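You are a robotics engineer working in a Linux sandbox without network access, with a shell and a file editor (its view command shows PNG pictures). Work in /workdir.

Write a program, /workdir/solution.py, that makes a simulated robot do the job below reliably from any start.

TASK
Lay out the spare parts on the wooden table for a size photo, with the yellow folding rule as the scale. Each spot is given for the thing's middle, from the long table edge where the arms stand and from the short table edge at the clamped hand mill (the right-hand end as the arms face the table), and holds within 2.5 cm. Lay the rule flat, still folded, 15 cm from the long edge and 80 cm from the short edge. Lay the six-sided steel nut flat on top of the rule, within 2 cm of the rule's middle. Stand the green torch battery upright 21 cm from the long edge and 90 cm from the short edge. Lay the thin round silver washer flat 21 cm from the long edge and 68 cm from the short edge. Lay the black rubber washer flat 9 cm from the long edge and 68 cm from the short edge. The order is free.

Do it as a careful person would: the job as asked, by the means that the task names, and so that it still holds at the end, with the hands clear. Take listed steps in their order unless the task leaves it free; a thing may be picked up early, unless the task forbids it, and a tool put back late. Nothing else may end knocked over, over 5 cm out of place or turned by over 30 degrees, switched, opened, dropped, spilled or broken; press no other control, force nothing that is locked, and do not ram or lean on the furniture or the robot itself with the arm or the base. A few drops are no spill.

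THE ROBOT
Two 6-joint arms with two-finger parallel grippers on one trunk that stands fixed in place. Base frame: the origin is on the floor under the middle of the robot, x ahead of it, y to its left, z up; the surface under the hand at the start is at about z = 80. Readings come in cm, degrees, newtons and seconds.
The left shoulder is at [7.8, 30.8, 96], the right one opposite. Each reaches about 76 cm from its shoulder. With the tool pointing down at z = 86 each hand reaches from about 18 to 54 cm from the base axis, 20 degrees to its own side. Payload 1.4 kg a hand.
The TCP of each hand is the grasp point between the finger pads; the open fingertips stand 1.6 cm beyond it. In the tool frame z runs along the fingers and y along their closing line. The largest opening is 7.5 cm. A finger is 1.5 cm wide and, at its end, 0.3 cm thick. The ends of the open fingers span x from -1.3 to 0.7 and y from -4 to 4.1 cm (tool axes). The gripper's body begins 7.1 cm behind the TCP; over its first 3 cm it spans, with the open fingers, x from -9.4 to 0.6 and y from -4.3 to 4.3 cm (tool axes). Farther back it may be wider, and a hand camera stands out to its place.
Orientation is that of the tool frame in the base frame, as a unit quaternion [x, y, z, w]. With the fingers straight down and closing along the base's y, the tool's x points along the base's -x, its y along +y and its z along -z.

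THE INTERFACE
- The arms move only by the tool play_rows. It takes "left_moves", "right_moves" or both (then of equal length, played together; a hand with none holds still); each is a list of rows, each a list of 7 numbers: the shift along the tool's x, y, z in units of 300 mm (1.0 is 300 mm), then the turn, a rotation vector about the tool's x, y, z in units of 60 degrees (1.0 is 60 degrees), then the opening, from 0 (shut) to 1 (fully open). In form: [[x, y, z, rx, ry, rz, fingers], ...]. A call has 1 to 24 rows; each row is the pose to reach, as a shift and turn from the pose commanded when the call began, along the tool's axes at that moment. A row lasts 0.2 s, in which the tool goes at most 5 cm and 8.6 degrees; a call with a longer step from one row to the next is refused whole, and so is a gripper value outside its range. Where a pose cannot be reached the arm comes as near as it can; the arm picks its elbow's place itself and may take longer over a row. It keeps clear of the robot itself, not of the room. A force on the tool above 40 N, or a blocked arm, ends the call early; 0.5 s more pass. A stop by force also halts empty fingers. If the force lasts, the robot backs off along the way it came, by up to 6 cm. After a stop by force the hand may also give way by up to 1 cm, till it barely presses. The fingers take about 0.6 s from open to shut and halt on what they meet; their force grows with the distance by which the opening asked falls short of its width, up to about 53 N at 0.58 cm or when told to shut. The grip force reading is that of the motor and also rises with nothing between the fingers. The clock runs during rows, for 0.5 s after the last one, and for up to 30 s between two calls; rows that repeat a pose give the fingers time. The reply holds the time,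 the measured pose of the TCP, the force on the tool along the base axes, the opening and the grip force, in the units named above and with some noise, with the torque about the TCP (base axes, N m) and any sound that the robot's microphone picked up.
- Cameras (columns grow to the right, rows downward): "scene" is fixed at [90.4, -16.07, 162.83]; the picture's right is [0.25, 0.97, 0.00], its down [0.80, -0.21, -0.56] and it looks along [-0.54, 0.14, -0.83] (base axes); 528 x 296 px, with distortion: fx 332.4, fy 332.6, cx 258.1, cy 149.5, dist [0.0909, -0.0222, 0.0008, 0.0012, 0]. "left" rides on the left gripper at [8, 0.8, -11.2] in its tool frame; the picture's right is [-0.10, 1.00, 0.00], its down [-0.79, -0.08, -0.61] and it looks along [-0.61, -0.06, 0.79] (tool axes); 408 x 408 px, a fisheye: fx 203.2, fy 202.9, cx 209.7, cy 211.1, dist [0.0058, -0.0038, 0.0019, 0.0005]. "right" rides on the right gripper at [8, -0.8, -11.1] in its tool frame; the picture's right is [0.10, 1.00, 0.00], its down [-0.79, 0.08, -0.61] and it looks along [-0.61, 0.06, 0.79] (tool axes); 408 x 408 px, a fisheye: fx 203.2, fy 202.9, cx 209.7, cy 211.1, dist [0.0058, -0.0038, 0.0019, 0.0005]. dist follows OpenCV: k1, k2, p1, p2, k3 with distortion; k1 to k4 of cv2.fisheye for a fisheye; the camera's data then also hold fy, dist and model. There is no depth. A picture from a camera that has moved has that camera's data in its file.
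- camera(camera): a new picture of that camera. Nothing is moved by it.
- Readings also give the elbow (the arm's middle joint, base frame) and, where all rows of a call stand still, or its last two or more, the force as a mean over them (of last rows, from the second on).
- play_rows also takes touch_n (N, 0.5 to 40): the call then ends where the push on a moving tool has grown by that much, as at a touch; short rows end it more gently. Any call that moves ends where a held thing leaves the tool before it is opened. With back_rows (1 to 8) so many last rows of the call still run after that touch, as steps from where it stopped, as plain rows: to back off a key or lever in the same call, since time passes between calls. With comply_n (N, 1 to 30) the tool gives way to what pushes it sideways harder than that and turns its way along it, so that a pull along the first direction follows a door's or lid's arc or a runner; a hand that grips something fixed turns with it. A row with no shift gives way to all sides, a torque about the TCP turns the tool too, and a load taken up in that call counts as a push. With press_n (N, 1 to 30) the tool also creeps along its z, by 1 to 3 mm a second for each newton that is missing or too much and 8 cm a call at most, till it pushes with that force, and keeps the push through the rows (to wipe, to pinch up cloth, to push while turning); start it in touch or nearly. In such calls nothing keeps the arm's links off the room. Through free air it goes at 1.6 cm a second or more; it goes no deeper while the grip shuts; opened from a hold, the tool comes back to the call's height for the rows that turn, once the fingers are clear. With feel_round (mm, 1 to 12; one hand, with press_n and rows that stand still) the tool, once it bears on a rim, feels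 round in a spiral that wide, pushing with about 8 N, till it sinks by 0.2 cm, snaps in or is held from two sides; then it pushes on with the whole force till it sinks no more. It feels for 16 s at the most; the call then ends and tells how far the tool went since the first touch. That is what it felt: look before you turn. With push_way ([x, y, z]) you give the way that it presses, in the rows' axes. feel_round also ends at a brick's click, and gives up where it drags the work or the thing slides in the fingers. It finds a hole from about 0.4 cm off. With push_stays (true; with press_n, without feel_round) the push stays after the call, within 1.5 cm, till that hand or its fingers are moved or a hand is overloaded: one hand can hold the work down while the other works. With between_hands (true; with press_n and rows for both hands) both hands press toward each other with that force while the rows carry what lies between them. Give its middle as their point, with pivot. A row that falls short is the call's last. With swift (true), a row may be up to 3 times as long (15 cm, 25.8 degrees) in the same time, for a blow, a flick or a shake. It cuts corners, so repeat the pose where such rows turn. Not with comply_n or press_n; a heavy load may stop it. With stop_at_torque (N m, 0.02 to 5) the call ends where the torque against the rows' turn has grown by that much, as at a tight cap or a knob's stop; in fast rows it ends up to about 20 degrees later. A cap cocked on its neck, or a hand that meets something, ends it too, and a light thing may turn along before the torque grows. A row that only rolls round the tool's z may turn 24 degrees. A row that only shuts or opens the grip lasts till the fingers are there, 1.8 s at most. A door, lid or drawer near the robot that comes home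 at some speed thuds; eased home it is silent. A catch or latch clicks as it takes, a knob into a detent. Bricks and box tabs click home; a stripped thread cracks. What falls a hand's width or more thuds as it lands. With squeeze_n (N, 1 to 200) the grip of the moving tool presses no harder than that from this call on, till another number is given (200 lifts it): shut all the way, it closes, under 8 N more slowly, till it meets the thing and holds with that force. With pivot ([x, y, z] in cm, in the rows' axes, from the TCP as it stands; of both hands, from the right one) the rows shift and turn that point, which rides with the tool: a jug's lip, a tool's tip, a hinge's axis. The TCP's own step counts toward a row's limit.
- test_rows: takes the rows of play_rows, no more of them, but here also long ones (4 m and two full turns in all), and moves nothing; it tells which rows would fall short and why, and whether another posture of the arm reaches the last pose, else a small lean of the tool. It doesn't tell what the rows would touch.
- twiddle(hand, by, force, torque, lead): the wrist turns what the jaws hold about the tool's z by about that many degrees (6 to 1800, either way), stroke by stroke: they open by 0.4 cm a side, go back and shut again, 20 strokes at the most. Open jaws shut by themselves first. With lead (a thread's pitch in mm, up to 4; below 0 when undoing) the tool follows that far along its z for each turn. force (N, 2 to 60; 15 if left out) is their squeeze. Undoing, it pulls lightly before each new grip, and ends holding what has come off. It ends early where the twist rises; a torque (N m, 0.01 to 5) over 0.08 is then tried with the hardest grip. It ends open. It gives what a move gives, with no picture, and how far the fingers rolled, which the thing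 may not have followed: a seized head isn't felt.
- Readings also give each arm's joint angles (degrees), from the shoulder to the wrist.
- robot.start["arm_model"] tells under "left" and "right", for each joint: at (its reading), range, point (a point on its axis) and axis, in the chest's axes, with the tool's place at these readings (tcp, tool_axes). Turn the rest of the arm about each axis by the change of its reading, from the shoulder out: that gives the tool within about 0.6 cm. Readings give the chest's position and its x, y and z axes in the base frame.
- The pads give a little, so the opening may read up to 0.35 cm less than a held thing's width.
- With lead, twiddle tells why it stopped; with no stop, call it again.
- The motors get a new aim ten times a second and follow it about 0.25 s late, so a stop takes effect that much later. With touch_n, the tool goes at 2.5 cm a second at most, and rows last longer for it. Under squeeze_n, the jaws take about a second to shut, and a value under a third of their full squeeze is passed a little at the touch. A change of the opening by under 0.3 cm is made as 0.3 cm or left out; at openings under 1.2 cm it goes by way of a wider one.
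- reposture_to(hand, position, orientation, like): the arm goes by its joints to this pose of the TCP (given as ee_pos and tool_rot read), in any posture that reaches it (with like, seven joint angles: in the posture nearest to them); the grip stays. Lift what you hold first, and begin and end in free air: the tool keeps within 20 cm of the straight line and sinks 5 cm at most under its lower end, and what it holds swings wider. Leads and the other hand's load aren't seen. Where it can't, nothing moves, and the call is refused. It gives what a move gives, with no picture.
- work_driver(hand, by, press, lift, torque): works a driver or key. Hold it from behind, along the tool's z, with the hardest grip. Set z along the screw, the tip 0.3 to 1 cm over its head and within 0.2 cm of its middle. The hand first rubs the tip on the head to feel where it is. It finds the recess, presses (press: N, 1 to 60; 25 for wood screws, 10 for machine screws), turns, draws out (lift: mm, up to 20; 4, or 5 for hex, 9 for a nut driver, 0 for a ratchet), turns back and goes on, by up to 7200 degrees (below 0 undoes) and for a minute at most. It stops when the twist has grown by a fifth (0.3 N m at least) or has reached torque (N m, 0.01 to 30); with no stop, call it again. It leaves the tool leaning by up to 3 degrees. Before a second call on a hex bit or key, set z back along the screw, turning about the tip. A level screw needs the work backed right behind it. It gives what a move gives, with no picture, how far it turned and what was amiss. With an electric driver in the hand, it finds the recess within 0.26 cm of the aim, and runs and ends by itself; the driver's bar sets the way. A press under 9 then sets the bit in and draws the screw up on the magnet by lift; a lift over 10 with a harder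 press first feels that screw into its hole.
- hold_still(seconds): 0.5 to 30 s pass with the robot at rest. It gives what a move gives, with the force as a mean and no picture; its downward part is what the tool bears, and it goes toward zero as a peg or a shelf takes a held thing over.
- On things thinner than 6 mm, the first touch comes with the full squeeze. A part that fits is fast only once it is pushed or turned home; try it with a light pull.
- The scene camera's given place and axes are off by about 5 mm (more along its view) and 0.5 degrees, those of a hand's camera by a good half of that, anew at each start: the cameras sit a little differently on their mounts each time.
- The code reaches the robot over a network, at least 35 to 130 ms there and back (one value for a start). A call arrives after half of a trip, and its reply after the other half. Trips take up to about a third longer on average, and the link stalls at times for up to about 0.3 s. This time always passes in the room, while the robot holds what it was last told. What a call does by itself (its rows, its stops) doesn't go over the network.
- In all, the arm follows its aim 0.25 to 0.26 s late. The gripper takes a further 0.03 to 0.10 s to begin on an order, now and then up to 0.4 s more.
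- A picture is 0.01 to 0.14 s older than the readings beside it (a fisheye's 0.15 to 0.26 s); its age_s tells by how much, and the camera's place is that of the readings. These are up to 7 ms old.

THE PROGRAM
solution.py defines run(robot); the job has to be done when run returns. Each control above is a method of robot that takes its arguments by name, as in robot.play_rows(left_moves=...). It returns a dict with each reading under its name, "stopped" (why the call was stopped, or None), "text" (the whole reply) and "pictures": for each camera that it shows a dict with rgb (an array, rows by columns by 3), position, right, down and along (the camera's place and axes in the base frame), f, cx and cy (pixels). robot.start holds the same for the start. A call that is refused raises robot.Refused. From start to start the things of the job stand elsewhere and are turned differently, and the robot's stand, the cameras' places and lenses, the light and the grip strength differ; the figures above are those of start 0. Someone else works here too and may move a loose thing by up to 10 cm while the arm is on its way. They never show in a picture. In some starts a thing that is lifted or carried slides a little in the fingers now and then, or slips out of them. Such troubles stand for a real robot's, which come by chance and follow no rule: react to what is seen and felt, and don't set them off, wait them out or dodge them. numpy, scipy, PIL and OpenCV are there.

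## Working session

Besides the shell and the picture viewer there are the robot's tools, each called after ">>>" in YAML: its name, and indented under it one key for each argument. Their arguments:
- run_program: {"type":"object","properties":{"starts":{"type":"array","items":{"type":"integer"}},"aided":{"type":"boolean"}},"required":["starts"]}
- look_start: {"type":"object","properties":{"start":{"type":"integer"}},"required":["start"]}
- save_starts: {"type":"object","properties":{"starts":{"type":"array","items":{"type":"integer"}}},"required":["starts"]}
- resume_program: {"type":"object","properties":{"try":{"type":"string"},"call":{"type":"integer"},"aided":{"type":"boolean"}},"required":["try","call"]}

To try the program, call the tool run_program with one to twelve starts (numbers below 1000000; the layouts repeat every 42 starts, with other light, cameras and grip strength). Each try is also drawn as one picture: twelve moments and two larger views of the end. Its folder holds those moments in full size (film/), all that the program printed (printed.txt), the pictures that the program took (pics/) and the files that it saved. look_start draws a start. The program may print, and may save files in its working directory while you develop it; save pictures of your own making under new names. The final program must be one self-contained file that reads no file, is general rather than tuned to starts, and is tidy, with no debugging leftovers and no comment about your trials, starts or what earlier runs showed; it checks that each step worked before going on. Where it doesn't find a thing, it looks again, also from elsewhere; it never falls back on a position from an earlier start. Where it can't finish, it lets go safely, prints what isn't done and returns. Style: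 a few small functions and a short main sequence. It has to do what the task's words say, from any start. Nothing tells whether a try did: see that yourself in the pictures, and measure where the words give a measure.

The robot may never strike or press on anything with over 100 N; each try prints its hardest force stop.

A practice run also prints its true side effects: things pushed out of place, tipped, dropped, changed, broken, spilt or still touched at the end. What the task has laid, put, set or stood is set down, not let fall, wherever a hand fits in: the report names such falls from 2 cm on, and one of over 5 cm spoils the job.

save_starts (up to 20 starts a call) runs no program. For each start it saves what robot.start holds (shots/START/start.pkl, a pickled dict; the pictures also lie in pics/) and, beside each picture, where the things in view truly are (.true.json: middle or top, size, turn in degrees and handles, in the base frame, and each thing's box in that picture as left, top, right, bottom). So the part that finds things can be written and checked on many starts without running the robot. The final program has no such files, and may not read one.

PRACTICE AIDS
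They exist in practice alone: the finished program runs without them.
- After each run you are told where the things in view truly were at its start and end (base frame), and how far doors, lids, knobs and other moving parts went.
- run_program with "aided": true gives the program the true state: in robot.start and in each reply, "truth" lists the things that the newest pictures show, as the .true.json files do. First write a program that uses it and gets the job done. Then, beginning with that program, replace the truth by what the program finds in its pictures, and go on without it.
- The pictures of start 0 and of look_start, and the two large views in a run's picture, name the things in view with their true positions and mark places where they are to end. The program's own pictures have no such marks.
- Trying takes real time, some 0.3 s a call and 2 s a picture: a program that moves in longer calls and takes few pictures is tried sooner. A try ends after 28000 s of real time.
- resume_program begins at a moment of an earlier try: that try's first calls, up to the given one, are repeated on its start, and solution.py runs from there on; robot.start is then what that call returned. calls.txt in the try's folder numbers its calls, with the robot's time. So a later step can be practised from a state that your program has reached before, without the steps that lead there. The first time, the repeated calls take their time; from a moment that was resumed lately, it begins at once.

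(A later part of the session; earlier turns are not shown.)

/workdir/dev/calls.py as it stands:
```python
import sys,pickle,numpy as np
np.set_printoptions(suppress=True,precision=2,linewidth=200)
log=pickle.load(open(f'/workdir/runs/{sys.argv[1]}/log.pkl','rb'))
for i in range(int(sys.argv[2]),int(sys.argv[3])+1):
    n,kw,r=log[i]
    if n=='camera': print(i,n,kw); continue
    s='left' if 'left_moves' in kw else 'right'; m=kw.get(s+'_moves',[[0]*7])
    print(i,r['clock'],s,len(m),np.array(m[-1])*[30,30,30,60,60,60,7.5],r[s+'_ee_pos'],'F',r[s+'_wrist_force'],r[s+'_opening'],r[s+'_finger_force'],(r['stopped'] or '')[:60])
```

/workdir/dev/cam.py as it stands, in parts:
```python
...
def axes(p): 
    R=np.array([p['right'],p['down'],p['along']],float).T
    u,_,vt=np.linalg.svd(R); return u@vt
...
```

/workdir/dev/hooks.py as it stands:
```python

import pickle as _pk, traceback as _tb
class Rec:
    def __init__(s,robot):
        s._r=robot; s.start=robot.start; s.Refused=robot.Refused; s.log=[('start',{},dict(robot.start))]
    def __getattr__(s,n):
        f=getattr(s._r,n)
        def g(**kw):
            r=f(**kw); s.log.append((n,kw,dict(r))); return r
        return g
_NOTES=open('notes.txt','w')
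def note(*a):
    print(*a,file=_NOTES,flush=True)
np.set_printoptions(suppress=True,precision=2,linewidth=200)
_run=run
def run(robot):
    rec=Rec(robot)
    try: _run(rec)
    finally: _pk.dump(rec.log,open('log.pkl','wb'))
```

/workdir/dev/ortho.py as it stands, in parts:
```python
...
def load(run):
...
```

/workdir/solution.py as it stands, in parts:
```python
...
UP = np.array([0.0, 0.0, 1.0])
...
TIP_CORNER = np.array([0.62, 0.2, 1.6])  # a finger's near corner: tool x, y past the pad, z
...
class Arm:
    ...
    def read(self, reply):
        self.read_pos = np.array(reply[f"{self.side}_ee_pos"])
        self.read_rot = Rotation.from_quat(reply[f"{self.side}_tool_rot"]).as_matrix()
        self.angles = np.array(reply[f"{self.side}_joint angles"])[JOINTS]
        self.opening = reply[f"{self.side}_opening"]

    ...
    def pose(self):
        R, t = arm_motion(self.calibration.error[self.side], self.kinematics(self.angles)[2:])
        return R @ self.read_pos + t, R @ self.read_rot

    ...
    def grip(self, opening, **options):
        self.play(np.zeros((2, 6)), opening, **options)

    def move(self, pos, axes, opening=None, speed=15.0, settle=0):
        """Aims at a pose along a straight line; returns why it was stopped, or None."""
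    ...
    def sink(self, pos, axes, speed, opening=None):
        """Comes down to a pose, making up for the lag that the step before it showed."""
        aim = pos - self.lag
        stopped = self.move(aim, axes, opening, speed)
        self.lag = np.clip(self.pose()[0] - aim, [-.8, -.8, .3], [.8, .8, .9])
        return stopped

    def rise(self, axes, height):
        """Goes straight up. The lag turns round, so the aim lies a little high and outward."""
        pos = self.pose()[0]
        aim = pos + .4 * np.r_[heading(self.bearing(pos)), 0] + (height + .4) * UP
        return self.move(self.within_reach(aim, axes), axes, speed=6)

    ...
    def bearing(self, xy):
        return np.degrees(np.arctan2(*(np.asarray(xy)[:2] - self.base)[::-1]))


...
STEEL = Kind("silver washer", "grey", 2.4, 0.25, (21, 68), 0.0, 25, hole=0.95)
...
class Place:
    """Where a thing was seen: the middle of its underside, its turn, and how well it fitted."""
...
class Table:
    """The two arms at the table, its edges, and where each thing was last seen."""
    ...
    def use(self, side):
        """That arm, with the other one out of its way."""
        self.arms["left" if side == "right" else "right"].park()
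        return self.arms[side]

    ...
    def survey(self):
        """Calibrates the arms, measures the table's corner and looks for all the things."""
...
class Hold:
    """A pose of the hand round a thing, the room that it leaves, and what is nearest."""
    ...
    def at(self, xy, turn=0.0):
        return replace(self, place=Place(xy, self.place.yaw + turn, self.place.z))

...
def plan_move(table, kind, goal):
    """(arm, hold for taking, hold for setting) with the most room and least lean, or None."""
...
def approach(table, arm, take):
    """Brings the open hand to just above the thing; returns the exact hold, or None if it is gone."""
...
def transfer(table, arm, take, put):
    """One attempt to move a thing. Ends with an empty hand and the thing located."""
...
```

```bash
cd /workdir/dev && python calls.py 009_start3 33 38;  python calls.py 009_start3 51 57; python calls.py 009_start3 66 72; python calls.py 009_start3 82 88; python calls.py 009_start3 98 105; grep -v pick ../runs/009_start7/notes.txt | head -60 | cut -c1-150; python calls.py 009_start7 32 38; python calls.py 009_start7 47 54
```

```text
33 65.0 right 1 [ 0.22  0.16  0.29 -0.01  0.    0.    4.5 ] [39.53, -19.37, 82.74] F [0.1, -0.4, 1.9] 4.45 0.2 
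34 66.0 right 2 [ 0.06  0.01  0.71 -0.    0.    0.    4.5 ] [39.48, -19.36, 81.97] F [4.0, 1.3, 1.0] 4.45 0.1 
35 67.0 right 2 [ 0.02 -0.01  0.69  0.   -0.   -0.    4.5 ] [39.54, -19.34, 81.57] F [0.0, -1.5, 3.3] 4.45 0.0 
36 69.8 right 2 [0. 0. 0. 0. 0. 0. 0.] [39.52, -19.18, 81.58] F [-0.9, 0.0, 3.8] 1.65 13.0 
37 71.0 right 3 [-0.79  0.05 -2.36 -0.   -0.01 -0.    0.  ] [39.77, -19.16, 83.0] F [-1.7, -2.4, -1.0] 1.65 12.1 
38 72.8 right 6 [ -6.67   8.03   0.77  -0.51   0.09 -11.1    0.  ] [43.77, -9.38, 83.11] F [-8.3, -4.9, 0.5] 1.65 12.3 
51 camera {'camera': 'right'}
52 85.2 right 1 [ 0.42  0.07  0.13 -0.   -0.    0.    5.1 ] [47.86, -29.61, 82.86] F [2.1, 0.2, 1.0] 5.05 0.0 
53 86.1 right 1 [ 0.02  0.01  0.46 -0.   -0.    0.    5.1 ] [48.07, -29.59, 82.81] F [1.2, -0.1, 2.5] 5.05 0.0 
54 87.3 right 3 [ 0.44 -0.01  1.02  0.   -0.   -0.    5.1 ] [48.08, -29.65, 81.92] F [0.1, -0.5, 4.4] 5.05 0.1 
55 90.8 right 2 [0. 0. 0. 0. 0. 0. 0.] [48.31, -29.59, 82.18] F [1.1, -0.7, 0.7] 0.0 44.7 stopped in row 1 (right hand): the held thing left the tool;
56 92.2 right 2 [0.  0.  0.  0.  0.  0.  5.1] [48.35, -29.64, 82.19] F [1.9, 0.9, 0.2] 5.13 0.0 
57 93.6 right 4 [-1.67 -0.06 -3.28  0.25 -0.02  0.07  5.1 ] [48.45, -29.66, 84.86] F [4.2, -0.6, -1.7] 5.13 0.0 
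66 camera {'camera': 'right'}
67 103.3 right 1 [ 0.26  0.27 -0.04 -0.02  0.    0.01  5.1 ] [48.12, -28.67, 83.08] F [3.0, -0.8, -0.4] 5.09 0.1 
68 104.3 right 2 [ 0.29 -0.12  0.59  0.01 -0.   -0.    5.1 ] [48.05, -28.71, 82.65] F [0.1, -0.7, 1.9] 5.09 0.0 
69 105.5 right 3 [ 0.32 -0.09  0.89  0.01 -0.   -0.    5.1 ] [48.1, -28.72, 81.93] F [-0.6, -0.5, 2.6] 5.09 0.0 
70 108.1 right 2 [0. 0. 0. 0. 0. 0. 0.] [48.2, -28.75, 81.93] F [-0.5, 0.1, 3.8] 2.17 21.5 
71 109.3 right 3 [-1.52 -0.01 -2.04  0.    0.   -0.    0.  ] [48.15, -28.8, 82.85] F [-0.5, 0.1, 0.0] 0.36 0.0 stopped in row 3 (right hand): the held thing left the tool;
72 110.8 right 2 [0.  0.  0.  0.  0.  0.  5.1] [48.14, -28.85, 82.91] F [-0.2, 0.2, 0.4] 5.07 0.2 
82 camera {'camera': 'right'}
83 121.9 right 1 [ 0.26  0.19  0.12 -0.01  0.    0.    5.1 ] [48.25, -28.41, 83.17] F [4.9, -0.1, 0.9] 5.07 0.1 
84 122.9 right 2 [ 0.35 -0.    0.64  0.   -0.   -0.    5.1 ] [48.12, -28.25, 82.5] F [0.5, -0.8, 1.9] 5.07 0.1 
85 124.1 right 3 [ 0.26 -0.17  0.75  0.01 -0.   -0.    5.1 ] [48.21, -28.38, 81.91] F [-0.4, 0.4, 3.6] 5.07 0.0 
86 126.7 right 2 [0. 0. 0. 0. 0. 0. 0.] [48.37, -28.39, 81.94] F [-0.8, -0.3, 3.3] 2.19 22.5 
87 128.2 right 3 [-1.62  0.04 -2.07 -0.    0.    0.    0.  ] [48.49, -28.4, 83.14] F [2.3, 0.3, -1.0] 0.0 40.5 stopped in row 3 (right hand): the held thing left the tool;
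88 129.4 right 2 [0.  0.  0.  0.  0.  0.  5.1] [48.49, -28.43, 83.13] F [-0.4, -0.9, -0.2] 5.07 0.1 
98 camera {'camera': 'right'}
99 140.6 right 1 [ 0.25 -0.06  0.13  0.   -0.   -0.    5.1 ] [48.26, -28.46, 83.13] F [0.7, 0.3, 1.9] 5.07 0.1 
100 141.6 right 2 [ 0.24 -0.06  0.63  0.   -0.   -0.    5.1 ] [48.22, -28.49, 82.5] F [0.0, 0.4, 2.2] 5.07 0.1 
101 142.6 right 2 [ 0.24 -0.03  0.76  0.   -0.   -0.    5.1 ] [48.31, -28.5, 81.92] F [1.6, 0.4, 3.9] 5.07 0.0 
102 145.0 right 2 [0. 0. 0. 0. 0. 0. 0.] [48.42, -28.53, 81.92] F [-3.0, 0.6, 2.9] 2.19 21.5 
103 146.2 right 3 [-1.51  0.09 -2.05 -0.01  0.    0.    0.  ] [48.62, -28.49, 83.51] F [-3.8, -1.3, -1.4] 2.19 21.6 
104 149.1 right 11 [ -7.44  18.67   2.88  -6.4    0.03 -18.82   0.  ] [55.7, -9.54, 83.53] F [-8.7, -4.3, -1.7] 2.19 21.5 
105 camera {'camera': 'right'}
survey [ 30.12 -78.  ] {'left': 154, 'right': 369} ('folding rule', array([45.07, 18.02])) ('battery', array([44.57, 27.73])) ('silver washer', array(
TRANSFER 27 silver washer right take [ 37.74 -10.33] 32 lean 8 2.7 put [ 51.12 -10.  ] 24 6.5
confirm 30 silver washer [(array([ 37.74, -10.3 ]), 0, 1.38)] [0.94 3.84 1.9  1.33 0.78 3.13 4.52 0.01]
confirm 32 silver washer [(array([ 37.67, -10.37]), 0, 1.88)] [ 1.28  2.68  3.11  1.83  1.54  2.13 -2.1   0.72]
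  lower 1.2 [ 0.07 -0.01  1.06] lag [ 0.36 -0.05  0.4 ] 
  lower 0.45 [ 0.   -0.03  0.6 ] lag [ 0.36 -0.08  0.55] 
  lower -0.3 [-0.1  -0.05  0.07] lag [ 0.27 -0.13  0.9 ] 
  gripped 0.0 [-0.03  0.    0.  ]
SEARCH silver washer [ 37.28 -10.35]
  found [37.31 -9.  ] 80.0 2
TRANSFER 44 silver washer right take [37.31 -9.  ] 34 lean 8 2.4 put [ 51.12 -10.  ] 24 6.5
confirm 45 silver washer [(array([37.28, -9.03]), 0, 1.3)] [ 0.97  3.85  2.25  1.32  0.7   3.22  4.61 -0.04]
confirm 47 silver washer [(array([37.35, -9.13]), 0, 1.97)] [ 1.37  2.88  3.18  1.62  1.38  2.41 -1.32  0.55]
  lower 1.2 [-0.03 -0.05  1.1 ] lag [ 0.21 -0.02  0.42] 
  lower 0.45 [0.06 0.04 0.6 ] lag [0.27 0.02 0.57] 
  lower -0.3 [0.03 0.01 0.07] lag [0.3  0.03 0.9 ] 
  gripped 2.17 [-0.09  0.    0.01]
  lifted 1.3 1 2.17 
  carried 0.0 [-2.43  0.45  0.41] stopped in row 6 (right hand): the held thing left the tool; the commanded pose is now the measured one
SEARCH silver washer [48.37 -9.7 ]
  found [45.03 -8.97] 80.0 2
TRANSFER 61 rubber washer right take [31.53 -8.36] 40 lean 0 6.0 put [ 39.12 -10.  ] 31 1.8
confirm 63 rubber washer [(array([31.99, -8.73]), 0, -1.02)] [-1.62 -0.4  -0.03 -0.81 -0.13  0.02 -0.89  0.5 ]
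SEARCH rubber washer [31.53 -8.36]
  found [ 33.87 -16.96] 80.0 3
TRANSFER 71 rubber washer right take [ 33.87 -16.96] 25 lean 0 6.2 put [ 39.12 -10.  ] 31 1.8
confirm 73 rubber washer [(array([ 33.87, -17.16]), 0, 2.0)] [ 2.29  3.22  3.85  3.86  1.7  -4.31 -4.35 -1.02]
confirm 75 rubber washer [(array([ 33.9 , -17.16]), 0, 2.0)] [ 2.07  3.75  2.94  4.62  3.53 -3.96 -6.02 -1.32]
  lower 1.2 [ 0.05 -0.07  1.09] lag [ 0.32 -0.08  0.39] 
  lower 0.45 [ 0.01 -0.04  0.55] lag [ 0.33 -0.12  0.49] 
  lower -0.3 [0.02 0.02 0.04] lag [ 0.35 -0.11  0.83] 
  gripped 1.65 [-0.1  0.   0. ]
  lifted 1.3 1 1.65 
  carried 1.65 [0.03 0.05 0.19] 
  lower 1.2 [-0.04 -0.01  1.06] lag [-0.04 -0.01  0.3 ] 
  lower 0.45 [0.18 0.15 0.65] lag [0.14 0.13 0.5 ] 
  lower -0.1 [0.09 0.04 0.07] lag [0.22 0.17 0.68] 
confirm 88 rubber washer [(array([39.19, -9.94]), 0, 1.77)] [ 1.84  3.6   1.86  4.28  3.35 -3.61 -5.42 -0.77]
TRANSFER 89 silver washer right take [45.03 -8.97] 28 lean 8 3.3 put [ 51.12 -10.  ] 24 6.5
confirm 92 silver washer [(array([45.03, -9.17]), 0, 1.2)] [ 1.63  4.    2.62  1.58  0.6   3.52  4.75 -0.15]
confirm 94 silver washer [(array([45.1 , -9.14]), 0, 1.69)] [ 1.09  2.31  2.94  1.6   1.79  1.84 -3.17  0.66]
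  lower 1.2 [-0.04  0.04  1.08] lag [0.11 0.19 0.63] 
  lower 0.45 [0.01 0.05 0.52] lag [0.12 0.24 0.7 ] 
  lower -0.3 [0.08 0.01 0.11] lag [0.2  0.25 0.9 ] 
  gripped 2.17 [-0.1   0.    0.01]
  lifted 1.3 1 2.17 
  carried 2.17 [-0.09  0.25  0.46] 
  lower 1.2 [-0.02  0.29  1.42] lag [-0.02  0.29  0.62] 
  lower 0.45 [-0.02  0.06  0.53] lag [-0.04  0.35  0.7 ] 
  lower -0.1 [0.08 0.   0.11] lag [0.04 0.36 0.9 ] 
confirm 107 silver washer [(array([51.22, -9.7 ]), 0, 1.88)] [ 1.46  2.97  3.31  1.55  1.34  1.88 -2.05  0.05]
TRANSFER 108 folding rule left take [45.07 18.02] -30 lean 0 4.0 put [45.12  2.  ] 8 7.4
confirm 112 folding rule [(array([44.67, 18.16]), 150, 2.14)] 
confirm 114 folding rule [(array([44.74, 18.17]), 150, 2.47)] 
  lower 1.2 [ 0.05 -0.04  1.17] lag [ 0.26 -0.02  0.56] 
  lower 0.45 [-0.01 -0.06  0.41] lag [ 0.25 -0.08  0.52] 
  lower 0 [-0.02  0.01  0.11] lag [ 0.23 -0.07  0.64] 
  gripped 1.57 [ 0.01 -0.    0.  ]
  lifted 1.3 1 1.57 
  carried 1.57 [0.18 0.02 0.36] 
32 camera {'camera': 'right'}
33 63.5 right 1 [ 0.36  0.15  0.15 -0.    0.01  0.    5.1 ] [37.18, -10.21, 82.7] F [1.3, 0.1, 0.8] 5.11 0.1 
34 64.5 right 2 [ 0.15  0.02  0.59 -0.    0.    0.    5.1 ] [37.11, -10.23, 82.24] F [0.3, -0.6, 1.9] 5.11 0.0 
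35 65.7 right 3 [ 0.13 -0.    0.89 -0.    0.    0.    5.1 ] [37.01, -10.25, 81.71] F [0.1, -0.5, 5.3] 5.08 0.1 
36 68.4 right 2 [0. 0. 0. 0. 0. 0. 0.] [37.01, -9.99, 81.86] F [0.5, -0.2, 5.5] 0.0 0.5 
37 69.6 right 2 [0.  0.  0.  0.  0.  0.  5.1] [37.53, -10.81, 81.91] F [-0.8, -1.8, 5.1] 5.14 0.1 
38 71.2 right 5 [-1.47 -0.83 -4.63  1.9  -0.86  0.14  5.1 ] [37.55, -10.77, 84.97] F [-1.4, 0.0, -3.0] 5.14 0.1 
47 camera {'camera': 'right'}
48 81.1 right 1 [ 0.24 -0.02  0.14  0.   -0.   -0.    5.1 ] [36.74, -9.02, 82.74] F [1.8, 1.0, 0.6] 5.11 0.1 
49 82.1 right 2 [ 0.05  0.    0.65 -0.    0.    0.    5.1 ] [36.83, -8.93, 82.24] F [-0.2, -0.5, 1.3] 5.11 0.1 
50 83.2 right 3 [ 0.21 -0.03  0.88  0.   -0.    0.    5.1 ] [36.8, -8.96, 81.71] F [2.0, 1.1, 5.6] 5.11 0.0 
51 85.6 right 2 [0. 0. 0. 0. 0. 0. 0.] [36.74, -8.77, 81.68] F [-2.0, -0.5, 4.2] 2.17 22.5 
52 86.8 right 3 [-1.12  0.15 -2.46 -0.    0.    0.    0.  ] [36.84, -8.69, 83.15] F [-2.1, -1.4, -1.5] 2.17 22.5 
53 89.2 right 7 [-10.54  -8.41   1.85   1.52  -0.34   9.83   0.  ] [48.17, -9.41, 83.3] F [0.4, 0.2, 0.2] 0.0 20.4 stopped in row 6 (right hand): the held thing left the tool;
54 90.4 right 2 [0.  0.  0.  0.  0.  0.  5.1] [48.17, -9.42, 83.29] F [-0.2, -0.9, 0.5] 5.11 0.0 
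```

```bash
cd /workdir/dev && cat > track.py <<'EOF'
"""track.py RUN name A B : true pose of a thing after each call"""
import sys,pickle,numpy as np
np.set_printoptions(suppress=True,precision=2,linewidth=200)
log=pickle.load(open(f'/workdir/runs/{sys.argv[1]}/log.pkl','rb'))
for i in range(int(sys.argv[3]),min(int(sys.argv[4])+1,len(log))):
    n,kw,r=log[i]
    s='left' if 'left_moves' in kw else 'right'
    T=[t for t in r.get('truth',[]) if sys.argv[2] in t['name']]
    print(i,n[:4],r.get('clock'),r.get(s+'_ee_pos') if n!='camera' else '',r.get(s+'_opening') if n!='camera' else '',[(t['centre'],t.get('yaw'),t.get('tilt')) if 'now' not in t else t['now'] for t in T])
EOF
python track.py 009_start11 rule 74 88; python track.py 009_start9 tap 32 47; python calls.py 009_start9 33 46; python - <<'EOF'
import pickle
log=pickle.load(open('/workdir/runs/009_start11/log.pkl','rb'))
print(log[79][2].keys()); print(log[79][2]['text']); print(log[80][2]['text'])
EOF
```

```text
74 came None   [([55.0, 13.0, 80.1], 150.0, 0), 0.0, 0.0, -0.0, -0.0]
75 play 109.1 [54.65, 12.5, 83.69] 4.3 [([55.0, 13.0, 80.1], 150.0, 0), 0.0, 0.0, -0.0, -0.0]
76 play 110.1 [54.75, 12.44, 82.86] 4.3 [([55.0, 13.0, 80.1], 150.0, 0), 0.0, 0.0, -0.0, -0.0]
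77 play 111.1 [54.79, 12.47, 82.56] 4.3 [([55.0, 13.0, 80.1], 150.0, 0), 0.0, 0.0, -0.0, -0.0]
78 play 113.0 [54.76, 12.33, 82.52] 1.53 [([54.9, 12.8, 80.2], 150.0, 0), -0.0, 0.0, 0.0, 0.0]
79 play 114.8 [54.86, 12.33, 83.85] 1.49 [([54.9, 12.8, 80.2], 149.0, 0), -0.0, 0.1, 0.1, 0.2]
80 play 117.0 [54.09, -3.2, 83.98] 1.51 [([54.4, -0.9, 80.2], 172.0, 1), -0.0, 1.1, 0.1, 6.4]
81 came None   [([54.4, -0.9, 80.2], 172.0, 1), -0.0, 1.1, 0.1, 6.4]
82 play 117.8 [54.16, -3.22, 83.75] 1.51 [([54.4, -0.9, 80.1], 172.0, 0), -0.0, 1.2, 0.1, 6.5]
83 play 118.8 [54.35, -3.56, 83.76] 1.51 [([54.7, -1.0, 80.1], 171.0, 0), -0.0, 1.5, -0.0, 6.6]
84 play 120.0 [54.5, -3.53, 83.72] 1.49 [([54.8, -1.1, 80.1], 171.0, 0), 0.0, 1.6, -0.0, 6.7]
85 play 121.1 [54.46, -3.49, 82.83] 4.28 [([54.8, -1.2, 80.1], 172.0, 0), 0.0, 2.2, 0.0, 6.8]
86 play 123.1 [53.71, -2.96, 86.89] 4.28 [([54.8, -1.3, 80.3], 172.0, 8), -0.0, 2.9, 0.0, 6.8]
87 came None   [([54.8, -1.3, 80.3], 172.0, 8), -0.0, 2.9, 0.0, 6.8]
88 play 124.2 [52.56, -2.27, 90.14] 4.28 [([54.8, -1.3, 80.3], 172.0, 8), -0.0, 2.9, 0.0, 6.8]
32 came None   [([54.0, -20.6, 80.2], 12.0, 0)]
33 play 67.1 [53.62, -20.18, 82.22] 4.5 [([54.0, -20.6, 80.2], 12.0, 0)]
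34 play 68.0 [53.82, -20.14, 82.03] 4.5 [([54.0, -20.6, 80.2], 12.0, 0)]
35 play 69.2 [53.91, -20.13, 81.62] 4.5 [([54.0, -20.6, 80.2], 12.0, 0)]
36 play 72.6 [53.74, -20.19, 81.59] 1.64 [([54.0, -20.6, 80.3], 11.0, 2)]
37 play 73.9 [54.07, -20.17, 83.47] 1.64 [([54.4, -20.6, 82.1], 11.0, 2)]
38 play 77.3 [44.02, -10.15, 82.09] 1.64 [([44.2, -10.1, 80.7], 102.0, 2)]
39 came None   [([44.2, -10.1, 80.7], 102.0, 2)]
40 play 78.3 [43.94, -10.17, 81.77] 1.64 [([44.1, -10.1, 80.3], 102.0, 2)]
41 play 79.4 [44.12, -10.05, 81.67] 1.64 [([44.3, -10.0, 80.3], 102.0, 1)]
42 play 80.4 [44.21, -10.05, 81.65] 1.64 [([44.4, -10.0, 80.3], 102.0, 1)]
43 play 81.2 [44.19, -10.04, 81.64] 1.64 [([44.4, -10.0, 80.3], 102.0, 1)]
44 play 82.5 [44.69, -11.04, 81.68] 4.52 [([44.4, -10.0, 80.2], 102.0, 0)]
45 play 84.2 [44.62, -11.1, 84.48] 4.54 [([44.4, -10.0, 80.2], 102.0, 0)]
46 came None   [([44.4, -10.0, 80.2], 102.0, 0)]
47 play 86.3 [44.48, -11.09, 90.75] 4.54 [([44.4, -10.0, 80.2], 102.0, 0)]
33 67.1 right 1 [ 0.32 -0.06  0.44  0.01 -0.   -0.    4.5 ] [53.62, -20.18, 82.22] F [1.8, 0.2, 1.5] 4.5 0.1 
34 68.0 right 1 [-0.12  0.2   0.42 -0.   -0.    0.    4.5 ] [53.82, -20.14, 82.03] F [-6.9, -1.6, 0.7] 4.5 0.1 
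35 69.2 right 3 [-0.06  0.01  0.87 -0.   -0.    0.    4.5 ] [53.91, -20.13, 81.62] F [3.6, 0.1, 2.9] 4.5 0.0 
36 72.6 right 2 [0. 0. 0. 0. 0. 0. 0.] [53.74, -20.19, 81.59] F [-1.7, -0.3, 2.7] 1.64 14.5 
37 73.9 right 3 [-0.17  0.22 -2.55 -0.   -0.    0.    0.  ] [54.07, -20.17, 83.47] F [-14.3, -2.2, -1.8] 1.64 14.9 
38 77.3 right 14 [ 13.57  -4.09   0.79   0.35   0.15 -91.66   0.  ] [44.02, -10.15, 82.09] F [6.1, 3.2, -0.4] 1.64 14.5 
39 camera {'camera': 'right'}
40 78.3 right 1 [ 0.04 -0.01  0.5  -0.    0.   -0.    0.  ] [43.94, -10.17, 81.77] F [7.5, 3.5, -0.4] 1.64 14.6 
41 79.4 right 2 [-0.16 -0.01  0.65  0.   -0.   -0.    0.  ] [44.12, -10.05, 81.67] F [-0.4, -0.8, 0.4] 1.64 14.6 
42 80.4 right 2 [ 0.06 -0.03  0.55 -0.   -0.   -0.    0.  ] [44.21, -10.05, 81.65] F [4.7, 1.8, 3.6] 1.64 15.6 
43 81.2 right 1 [0.14 0.02 0.31 0.   0.   0.   0.  ] [44.19, -10.04, 81.64] F [6.4, 4.0, 4.6] 1.64 15.3 
44 82.5 right 2 [0.  0.  0.  0.  0.  0.  4.5] [44.69, -11.04, 81.68] F [3.3, 0.4, 4.0] 4.52 0.1 
45 84.2 right 5 [-0.49 -1.09 -4.77  1.4  -0.47  0.46  4.5 ] [44.62, -11.1, 84.48] F [-0.8, -0.2, -2.8] 4.54 0.1 
46 camera {'camera': 'right'}
dict_keys(['stopped', 'text', 'clock', 'left_ee_pos', 'left_tool_rot', 'left_wrist_force', 'left_torque', 'left_opening', 'left_finger_force', 'left_joint angles', 'left_elbow', 'right_ee_pos', 'right_tool_rot', 'right_wrist_force', 'right_torque', 'right_opening', 'right_finger_force', 'right_joint angles', 'right_elbow', "left joints allow a turn about the tool's z of", 'chest position', 'chest axes', 'truth', 'pictures'])
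clock: 114.8
left_ee_pos: [54.86, 12.33, 83.85]
left_tool_rot: [0.252, 0.929, -0.074, 0.261]
left_wrist_force: [0.1, -0.8, -0.4]
left_torque: [0.02, 0.03, -0.03]
left_opening: 1.49
left_finger_force: 33.8
left_joint angles: [18.7, 42.1, 0.0, 82.3, 24.7, 83.6, -10.0]
left_elbow: [24.71, 23.71, 115.61]
right_ee_pos: [27.89, -34.15, 99.61]
right_tool_rot: [-0.017, 1.0, -0.022, 0.0]
right_wrist_force: [1.3, 0.7, 0.2]
right_torque: [-0.03, -0.05, 0.0]
right_opening: 5.08
right_finger_force: 0.0
right_joint angles: [-7.1, -1.7, 0.0, 102.7, 78.6, 92.4, -9.1]
right_elbow: [7.2, -30.1, 122.4]
left joints allow a turn about the tool's z of: [110.0, -130.0]
chest position: [0.01, -0.0, 95.99]
chest axes: [[1.0, 0.0, 0.0], [0.0, 1.0, 0.0], [0.0, 0.0, 1.0]]
clock: 117.0
left_ee_pos: [54.09, -3.2, 83.98]
left_tool_rot: [-0.003, 0.964, -0.027, 0.264]
left_wrist_force: [-6.0, 4.3, -0.1]
left_torque: [0.0, -0.02, -0.1]
left_opening: 1.51
left_finger_force: 33.9
left_joint angles: [36.6, 62.9, 0.0, 43.0, 47.0, 105.3, 33.3]
left_elbow: [26.5, 14.8, 107.99]
right_ee_pos: [27.89, -34.15, 99.61]
right_tool_rot: [-0.017, 1.0, -0.022, 0.0]
right_wrist_force: [1.8, 1.2, -0.4]
right_torque: [-0.04, -0.03, -0.04]
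right_opening: 5.08
right_finger_force: 0.0
right_joint angles: [-7.1, -1.7, 0.0, 102.7, 78.6, 92.4, -9.1]
right_elbow: [7.2, -30.1, 122.4]
left joints allow a turn about the tool's z of: [150.0, -80.0]
chest position: [0.01, -0.0, 95.99]
chest axes: [[1.0, 0.0, 0.0], [0.0, 1.0, 0.0], [0.0, 0.0, 1.0]]
```

```bash
cd /workdir/dev && python track.py 009_start11 battery 101 110; python track.py 009_start3 rule 121 131;  python track.py 009_start3 rule 162 171; python track.py 009_start3 nut 158 171; python track.py 009_start9 rule 116 125; python track.py 009_start9 nut 116 125; python calls.py 009_start9 116 124
```

```text
101 play 141.0 [47.56, 27.18, 84.49] 6.59 [([47.0, 27.4, 83.0], 176.0, 0)]
102 play 143.7 [47.36, 27.23, 84.19] 3.09 [([47.0, 27.4, 83.0], 176.0, 0)]
103 play 144.9 [47.07, 27.27, 84.86] 3.09 [([46.6, 27.4, 83.7], 176.0, 2)]
104 play 147.9 [60.82, 7.4, 86.09] 3.13 [([60.4, 8.3, 83.1], 152.0, 1)]
105 came None   [([60.4, 8.3, 83.1], 152.0, 1)]
106 play 148.8 [60.93, 7.35, 86.13] 3.13 [([60.4, 8.3, 83.1], 152.0, 1)]
107 play 150.2 [61.21, 7.16, 86.07] 3.11 [([60.7, 8.1, 83.1], 152.0, 1)]
108 play 151.4 [61.17, 7.16, 86.04] 3.11 [([60.7, 8.1, 83.1], 152.0, 1)]
109 play 153.0 [61.22, 7.24, 86.23] 6.61 [([60.8, 8.2, 83.0], 152.0, 0)]
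110 play 155.4 [59.69, 7.72, 92.3] 6.61 [([60.8, 8.2, 83.0], 152.0, 0)]
121 play 166.7 [49.42, 18.53, 81.34] 4.29 [([50.0, 18.0, 80.1], 150.0, 0), 0.0, 0.0, -0.0, -0.0]
122 play 168.5 [49.4, 18.44, 81.33] 1.56 [([49.8, 17.7, 80.2], 150.0, 0), -0.0, 0.0, -0.0, 0.0]
123 play 169.5 [49.66, 18.45, 82.61] 1.56 [([50.0, 17.7, 81.4], 150.0, 1), -0.0, 0.0, -0.0, 0.0]
124 play 171.7 [50.1, 3.24, 82.67] 1.56 [([50.6, 2.2, 81.7], 172.0, 1), -0.0, 0.0, 0.0, 0.0]
125 came None   [([50.6, 2.3, 81.7], 173.0, 1), -0.0, 0.0, 0.0, 0.0]
126 play 172.7 [50.01, 3.21, 82.32] 1.56 [([50.3, 2.5, 80.9], 173.0, 0), -0.0, 0.0, 0.0, 0.0]
127 play 173.7 [49.95, 2.96, 81.76] 1.56 [([50.2, 2.2, 80.4], 173.0, 0), -0.0, 0.0, 0.0, 0.0]
128 play 174.7 [49.95, 2.97, 81.51] 1.56 [([50.3, 2.2, 80.2], 173.0, 0), -0.0, 0.0, 0.0, 0.0]
129 play 175.9 [49.99, 2.75, 81.5] 4.26 [([50.3, 2.2, 80.1], 173.0, 0), -0.0, 0.0, 0.0, 0.0]
130 play 177.5 [48.97, 3.64, 85.34] 4.26 [([50.3, 2.2, 80.1], 173.0, 0), -0.0, 0.0, 0.0, 0.0]
131 came None   [([50.3, 2.2, 80.1], 173.0, 0), -0.0, 0.0, 0.0, 0.0]
162 play 219.0 [49.29, 2.78, 85.62] 1.6 [([50.3, 2.2, 80.1], 173.0, 0), -0.0, 0.0, 0.0, 0.0]
163 came None   [([50.3, 2.2, 80.1], 173.0, 0), -0.0, 0.0, 0.0, 0.0]
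164 play 220.1 [49.15, 2.96, 85.06] 1.6 [([50.3, 2.2, 80.1], 173.0, 0), -0.0, 0.0, 0.0, 0.0]
165 play 221.1 [49.09, 3.26, 84.4] 1.6 [([50.3, 2.2, 80.1], 173.0, 0), -0.0, 0.0, 0.0, 0.0]
166 play 222.1 [49.46, 3.41, 84.15] 1.6 [([50.3, 2.2, 80.1], 173.0, 0), -0.0, 0.0, 0.0, 0.0]
167 play 223.2 [49.39, 3.61, 84.03] 1.6 [([50.3, 2.2, 80.1], 173.0, 0), 0.5, -0.0, 0.1, -0.0]
168 play 224.9 [49.43, 3.53, 84.04] 4.5 [([50.3, 2.2, 80.2], 173.0, 3), 0.1, 0.1, 4.5, 1.5]
169 play 226.7 [49.95, 3.85, 88.51] 4.48 [([50.3, 2.2, 80.1], 173.0, 0), 0.1, 4.5, 0.3, 1.3]
170 came None   [([50.3, 2.2, 80.1], 173.0, 0), 0.1, 4.5, 0.3, 1.3]
171 play 227.9 [48.99, 3.09, 90.29] 4.48 [([50.3, 2.2, 80.1], 173.0, 0), 0.1, 4.5, 0.3, 1.3]
158 play 210.8 [53.44, -26.2, 82.99] 4.39 [([54.2, -26.0, 80.4], 15.0, 0)]
159 play 211.8 [53.59, -26.24, 82.39] 4.39 [([54.2, -26.0, 80.4], 15.0, 0)]
160 play 214.0 [53.46, -26.19, 82.07] 1.6 [([54.4, -25.9, 80.4], 15.0, 0)]
161 play 215.4 [53.49, -26.09, 84.27] 1.6 [([54.3, -25.9, 82.5], 15.0, 2)]
162 play 219.0 [49.29, 2.78, 85.62] 1.6 [([50.7, 2.0, 83.7], 6.0, 0)]
163 came None   [([50.7, 2.0, 83.7], 6.0, 0)]
164 play 220.1 [49.15, 2.96, 85.06] 1.6 [([50.6, 2.1, 83.1], 6.0, 0)]
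165 play 221.1 [49.09, 3.26, 84.4] 1.6 [([50.5, 2.4, 82.4], 6.0, 0)]
166 play 222.1 [49.46, 3.41, 84.15] 1.6 [([50.8, 2.6, 82.2], 6.0, 0)]
167 play 223.2 [49.39, 3.61, 84.03] 1.6 [([50.8, 2.7, 82.1], 6.0, 1)]
168 play 224.9 [49.43, 3.53, 84.04] 4.5 [([50.8, 1.6, 82.1], 11.0, 3)]
169 play 226.7 [49.95, 3.85, 88.51] 4.48 [([50.8, 1.8, 82.1], 11.0, 0)]
170 came None   [([50.8, 1.8, 82.1], 11.0, 0)]
171 play 227.9 [48.99, 3.09, 90.29] 4.48 [([50.8, 1.8, 82.1], 11.0, 0)]
116 play 172.8 [49.93, 1.45, 85.1] 1.59 [([50.6, 1.8, 80.1], 180.0, 0), -0.0, 0.0, -0.0, 0.0]
117 came None   [([50.6, 1.8, 80.1], 180.0, 0), -0.0, 0.0, -0.0, 0.0]
118 play 173.9 [50.05, 1.65, 84.54] 1.59 [([50.6, 1.8, 80.1], 180.0, 0), -0.0, 0.0, -0.0, 0.0]
119 play 175.0 [50.18, 1.78, 84.01] 1.59 [([50.6, 1.8, 80.1], 180.0, 0), -0.0, 0.0, -0.0, 0.0]
120 play 176.3 [50.16, 1.93, 83.47] 1.59 [([50.6, 1.8, 80.1], 180.0, 0), 0.3, -0.0, 0.3, -0.0]
121 play 177.2 [50.15, 1.94, 83.44] 1.59 [([50.6, 1.8, 80.1], 180.0, 0), 0.4, -0.0, 0.4, -0.0]
122 play 178.4 [50.09, 1.91, 83.26] 4.49 [([50.6, 1.8, 80.1], 180.0, 0), 3.5, 0.0, 1.5, 0.1]
123 play 180.1 [49.47, 1.43, 86.55] 4.49 [([50.6, 1.8, 80.1], 180.0, 0), 3.5, 0.2, 1.5, 0.1]
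124 came None   [([50.6, 1.8, 80.1], 180.0, 0), 3.5, 0.2, 1.5, 0.1]
125 play 181.3 [48.62, 0.69, 89.79] 4.49 [([50.6, 1.8, 80.1], 180.0, 0), 3.5, 0.2, 1.5, 0.1]
116 play 172.8 [49.93, 1.45, 85.1] 1.59 [([50.4, 1.6, 83.7], -99.0, 1)]
117 came None   [([50.4, 1.7, 83.7], -99.0, 1)]
118 play 173.9 [50.05, 1.65, 84.54] 1.59 [([50.6, 1.8, 83.1], -99.0, 1)]
119 play 175.0 [50.18, 1.78, 84.01] 1.59 [([50.7, 1.9, 82.6], -99.0, 1)]
120 play 176.3 [50.16, 1.93, 83.47] 1.59 [([50.7, 2.1, 82.0], -99.0, 0)]
121 play 177.2 [50.15, 1.94, 83.44] 1.59 [([50.7, 2.1, 82.0], -99.0, 0)]
122 play 178.4 [50.09, 1.91, 83.26] 4.49 [([50.6, 2.7, 82.1], -95.0, 0)]
123 play 180.1 [49.47, 1.43, 86.55] 4.49 [([50.6, 2.7, 82.1], -95.0, 0)]
124 came None   [([50.6, 2.7, 82.1], -95.0, 0)]
125 play 181.3 [48.62, 0.69, 89.79] 4.49 [([50.6, 2.7, 82.1], -95.0, 0)]
116 172.8 right 11 [-12.79  16.2    4.98   0.86   0.28   1.78   0.  ] [49.93, 1.45, 85.1] F [-12.1, -8.2, -1.7] 1.59 26.6 
117 camera {'camera': 'right'}
118 173.9 right 1 [-0.02  0.21  0.54  0.    0.   -0.    0.  ] [50.05, 1.65, 84.54] F [-4.4, -4.0, -0.5] 1.59 26.9 
119 175.0 right 2 [ 0.27  0.13  0.78  0.    0.   -0.    0.  ] [50.18, 1.78, 84.01] F [-8.0, -6.9, 1.1] 1.59 26.8 
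120 176.3 right 3 [ 0.45  0.06  0.74  0.    0.   -0.    0.  ] [50.16, 1.93, 83.47] F [10.6, 7.7, 4.1] 1.59 26.5 
121 177.2 right 1 [ 0.24 -0.09  0.05 -0.    0.    0.    0.  ] [50.15, 1.94, 83.44] F [5.0, 3.7, 4.1] 1.59 26.8 
122 178.4 right 2 [0.   0.   0.   0.   0.   0.   4.45] [50.09, 1.91, 83.26] F [3.2, 1.8, 2.1] 4.49 0.0 
123 180.1 right 5 [-1.6  -0.14 -4.79 -0.68 -1.29  0.13  4.45] [49.47, 1.43, 86.55] F [12.5, 8.3, 0.7] 4.49 0.1 
124 camera {'camera': 'right'}
```

```bash
cd /workdir && cat > dev/exp5.py <<'EOF'

def _exp(robot):
    import itertools, random
    table=Table(robot); table.survey()
    arm=table.use('right'); kind=STEEL
    def true():
        r=robot.log[-1][2]
        for n,kw,r in robot.log[::-1]:
            for t in r.get('truth',[]):
                if t['name']=='steel washer': return np.array(t['centre']),t['tilt']
    home=table.corner+np.array([12,50.])
    transfer(table,*plan_move(table,kind,Place(home)))
    random.seed(1)
    for lean in (16,0,8,24,32):
        yaw=arm.bearing(home)
        h=Hold(kind,Place(table.places[kind].xy,yaw),lean); h.room=3
        table.places[kind].xy=true()[0][:2]
        h=h.at(table.places[kind].xy)
        if approach(table,arm,h) is None: note('lost'); break
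        off=table.places[kind].xy-true()[0][:2]
        note('OFF',lean,off)
        combos=list(itertools.product((-.3,0,.25,.5,.8),(8,15,25),(.3,1.0))); random.shuffle(combos)
        for inset,sq,press in combos:
            p,tilt=true()
            if tilt>5 or np.linalg.norm(p[:2]-home)>6: note('bad',p,tilt); return
            h=Hold(kind,Place(p[:2]+off,yaw),lean); h.room=3
            corner=TIP_CORNER*[1,0,1]
            h.pos[:2]=h.place.xy-(h.axes@(corner-[inset,0,0]))[:2]
            arm.move(h.pos+1.6*UP,h.axes,5.0,speed=8)
            for above,speed in ((1.2,5),(.45,3),(-.3,2)): arm.sink(h.pos+above*UP,h.axes,speed)
            if press>.3: arm.sink(h.pos-press*UP,h.axes,2)
            a=arm.pose()[0]; f=robot.log[-1][2]['right_wrist_force']
            arm.grip(0,squeeze_n=sq); b=arm.pose()[0]; o1=arm.opening; q,t1=true()
            real=-(h.axes.T@(np.r_[q[:2]+off,80]-b)-corner)[0]
            s=arm.rise(h.axes,1.5); o2=arm.opening
            if not s: s=arm.move(h.pos+[0,3,1.8],h.axes,speed=12)
            back=np.r_[np.clip(home-p[:2],-1,1),0]
            if not s: s=arm.move(h.pos+back+1.8*UP,h.axes,speed=12)
            o3=arm.opening; q,t3=true()
            note('EXP',lean,inset,sq,press,'dz',round(a[2]-h.pos[2],2),'F',f[2],'rise',round(b[2]-a[2],2),'real',round(real,2),'open',o1,o2,o3,'tilt',t1,t3,'OK' if o3>1.8 else 'FAIL')
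            if o3>1.8:
                for above,speed in ((.6,4),(.1,3)): arm.sink(h.pos+back+above*UP,h.axes,speed)
            arm.grip(5.0); arm.rise(h.axes,1.5)
        arm.rise(h.axes,5)
_run=_exp
EOF
cat src/*.py dev/hooks.py dev/exp5.py > solution.py; grep -n "steel washer" shots/0/*.true.json | head -2; python - <<'EOF'
import json,glob
for s in (0,1,2,5):
    f=sorted(glob.glob(f'/workdir/shots/{s}/**/*scene*.true.json',recursive=True))[0]
    d=json.load(open(f)); d=d if isinstance(d,list) else d.get('things',d)
    print(s,[(t['name'],t['centre']) for t in d if t['name'] in('work table','steel washer','tap washer','large nut')])
EOF
```

```text
0 [('work table', [72.5, -3.0, 40.0]), ('large nut', [63.4, -25.5, 80.4]), ('steel washer', [34.8, -32.8, 80.1]), ('tap washer', [35.6, -20.8, 80.2])]
1 [('work table', [72.5, -8.0, 40.0]), ('large nut', [53.7, -16.7, 80.4]), ('steel washer', [57.0, -35.1, 80.1]), ('tap washer', [43.6, -36.8, 80.2])]
2 [('work table', [77.5, -3.0, 40.0]), ('large nut', [60.3, -15.5, 80.4]), ('steel washer', [43.7, -13.0, 80.1]), ('tap washer', [52.1, -10.2, 80.2])]
5 [('work table', [72.5, 2.0, 40.0]), ('large nut', [57.8, -9.5, 80.4]), ('steel washer', [33.8, -26.4, 80.1]), ('tap washer', [36.5, -11.4, 80.2])]grep: shots/0/*.true.json: No such file or directory
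```

>>> run_program:
  starts: [2]
  aided: true

```text
start 2: the program ran to its end; ended at 73 s after 42 calls; force stops 0; side effects: none; picture: runs/010_start2/film.png
truly, at the start (base frame, cm): folding rule middle [50.0, 13.0, 80.1], turned 150.0 degrees; work table middle [77.5, -3.0, 40.0], turned 90.0 degrees; large nut middle [60.3, -15.5, 80.4], turned -100.0 degrees; torch battery middle [52.8, 25.0, 83.0], turned 85.0 degrees; steel washer middle [43.7, -13.0, 80.1], turned -73.0 degrees; tap washer middle [52.1, -10.2, 80.2], turned 94.0 degrees; last rule leg middle [50.0, 13.0, 81.5], turned to 0.0 degrees (shut 0.0, open 180.0); fourth rule leg middle [50.0, 13.0, 81.2], turned to 0.0 degrees (shut 0.0, open 180.0); third rule leg middle [50.0, 13.0, 80.8], turned to -0.0 degrees (shut 0.0, open 180.0); second rule leg middle [50.0, 13.0, 80.5], turned to -0.0 degrees (shut 0.0, open 180.0); striped table cloth middle [55.9, 64.8, 80.1], its own corners [[71.3, 56.7, 80.1], [71.1, 57.5, 80.3], [41.3, 57.2, 80.2], [41.2, 57.4, 80.1]], 54% lying open
truly, at the end (base frame, cm): folding rule middle [50.0, 13.0, 80.1], turned 150.0 degrees; work table middle [77.5, -3.0, 40.0], turned 90.0 degrees; large nut middle [60.3, -15.5, 80.4], turned -100.0 degrees; torch battery middle [52.8, 25.0, 83.0], turned 85.0 degrees; steel washer middle [42.3, -19.3, 80.1], turned -79.0 degrees; tap washer middle [52.1, -10.2, 80.2], turned 94.0 degrees; half lime middle [72.0, -33.0, 80.9], turned 90.0 degrees; last rule leg middle [50.0, 13.0, 81.5], turned to 0.0 degrees (shut 0.0, open 180.0); fourth rule leg middle [50.0, 13.0, 81.2], turned to 0.0 degrees (shut 0.0, open 180.0); third rule leg middle [50.0, 13.0, 80.8], turned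 to -0.0 degrees (shut 0.0, open 180.0); second rule leg middle [50.0, 13.0, 80.5], turned to -0.0 degrees (shut 0.0, open 180.0); flat bread roll middle [73.9, -9.3, 82.3]; bread plate middle [74.0, -9.0, 80.9], turned 90.0 degrees; half lime middle [72.0, -38.0, 80.9], turned 90.0 degrees; spoon middle [70.0, -50.0, 80.3], turned -170.0 degrees; teaspoon middle [70.0, 12.0, 80.3], turned 170.0 degrees
truly, parts that move: last rule leg turns from 0 (shut) to 180 (open) degrees: 0 at the start, 0 to 0 on the way, 0 at the end; fourth rule leg turns from 0 (shut) to 180 (open) degrees: 0 at the start, 0 to 0 on the way, 0 at the end; third rule leg turns from 0 (shut) to 180 (open) degrees: -0 at the start, -0 to -0 on the way, -0 at the end; second rule leg turns from 0 (shut) to 180 (open) degrees: -0 at the start, -0 to -0 on the way, -0 at the end
```

```bash
cd /workdir && python - <<'EOF'
s=open('dev/exp5.py').read()
s=s.replace("    transfer(table,*plan_move(table,kind,Place(home)))\n","    while np.linalg.norm(table.places[kind].xy-home)>2: transfer(table,*plan_move(table,kind,Place(home)))\n")
open('dev/exp5.py','w').write(s)
EOF
cat src/*.py dev/hooks.py dev/exp5.py > solution.py
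```

```text
(no output)
```

>>> run_program:
  starts: [2]
  aided: true

```text
start 2: the program ran to its end; ended at 2200 s after 1864 calls; force stops 0; side effects: none; picture: runs/011_start2/film.png
truly, at the start (base frame, cm): folding rule middle [50.0, 13.0, 80.1], turned 150.0 degrees; work table middle [77.5, -3.0, 40.0], turned 90.0 degrees; large nut middle [60.3, -15.5, 80.4], turned -100.0 degrees; torch battery middle [52.8, 25.0, 83.0], turned 85.0 degrees; steel washer middle [43.7, -13.0, 80.1], turned -73.0 degrees; tap washer middle [52.1, -10.2, 80.2], turned 94.0 degrees; last rule leg middle [50.0, 13.0, 81.5], turned to 0.0 degrees (shut 0.0, open 180.0); fourth rule leg middle [50.0, 13.0, 81.2], turned to 0.0 degrees (shut 0.0, open 180.0); third rule leg middle [50.0, 13.0, 80.8], turned to -0.0 degrees (shut 0.0, open 180.0); second rule leg middle [50.0, 13.0, 80.5], turned to -0.0 degrees (shut 0.0, open 180.0); striped table cloth middle [55.9, 64.8, 80.1], its own corners [[71.3, 56.7, 80.1], [71.1, 57.5, 80.3], [41.3, 57.2, 80.2], [41.2, 57.4, 80.1]], 54% lying open
truly, at the end (base frame, cm): folding rule middle [50.0, 13.0, 80.1], turned 150.0 degrees; work table middle [77.5, -3.0, 40.0], turned 90.0 degrees; large nut middle [60.3, -15.5, 80.4], turned -100.0 degrees; torch battery middle [52.8, 25.0, 83.0], turned 85.0 degrees; steel washer middle [46.7, -32.6, 80.1], turned 176.0 degrees; tap washer middle [52.1, -10.2, 80.2], turned 94.0 degrees; half lime middle [72.0, -33.0, 80.9], turned 90.0 degrees; half lime middle [72.0, -38.0, 80.9], turned 90.0 degrees; spoon middle [70.0, -50.0, 80.3], turned -170.0 degrees; last rule leg middle [50.0, 13.0, 81.5], turned to 0.0 degrees (shut 0.0, open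 180.0); fourth rule leg middle [50.0, 13.0, 81.2], turned to 0.0 degrees (shut 0.0, open 180.0); third rule leg middle [50.0, 13.0, 80.8], turned to -0.0 degrees (shut 0.0, open 180.0); second rule leg middle [50.0, 13.0, 80.5], turned to -0.0 degrees (shut 0.0, open 180.0); flat bread roll middle [73.9, -9.3, 82.3]; bread plate middle [74.0, -9.0, 80.9], turned 90.0 degrees; water jug middle [50.7, -70.9, 88.5], turned -70.0 degrees
truly, parts that move: last rule leg turns from 0 (shut) to 180 (open) degrees: 0 at the start, 0 to 0 on the way, 0 at the end; fourth rule leg turns from 0 (shut) to 180 (open) degrees: 0 at the start, 0 to 0 on the way, 0 at the end; third rule leg turns from 0 (shut) to 180 (open) degrees: -0 at the start, -0 to -0 on the way, -0 at the end; second rule leg turns from 0 (shut) to 180 (open) degrees: -0 at the start, -0 to -0 on the way, -0 at the end
```

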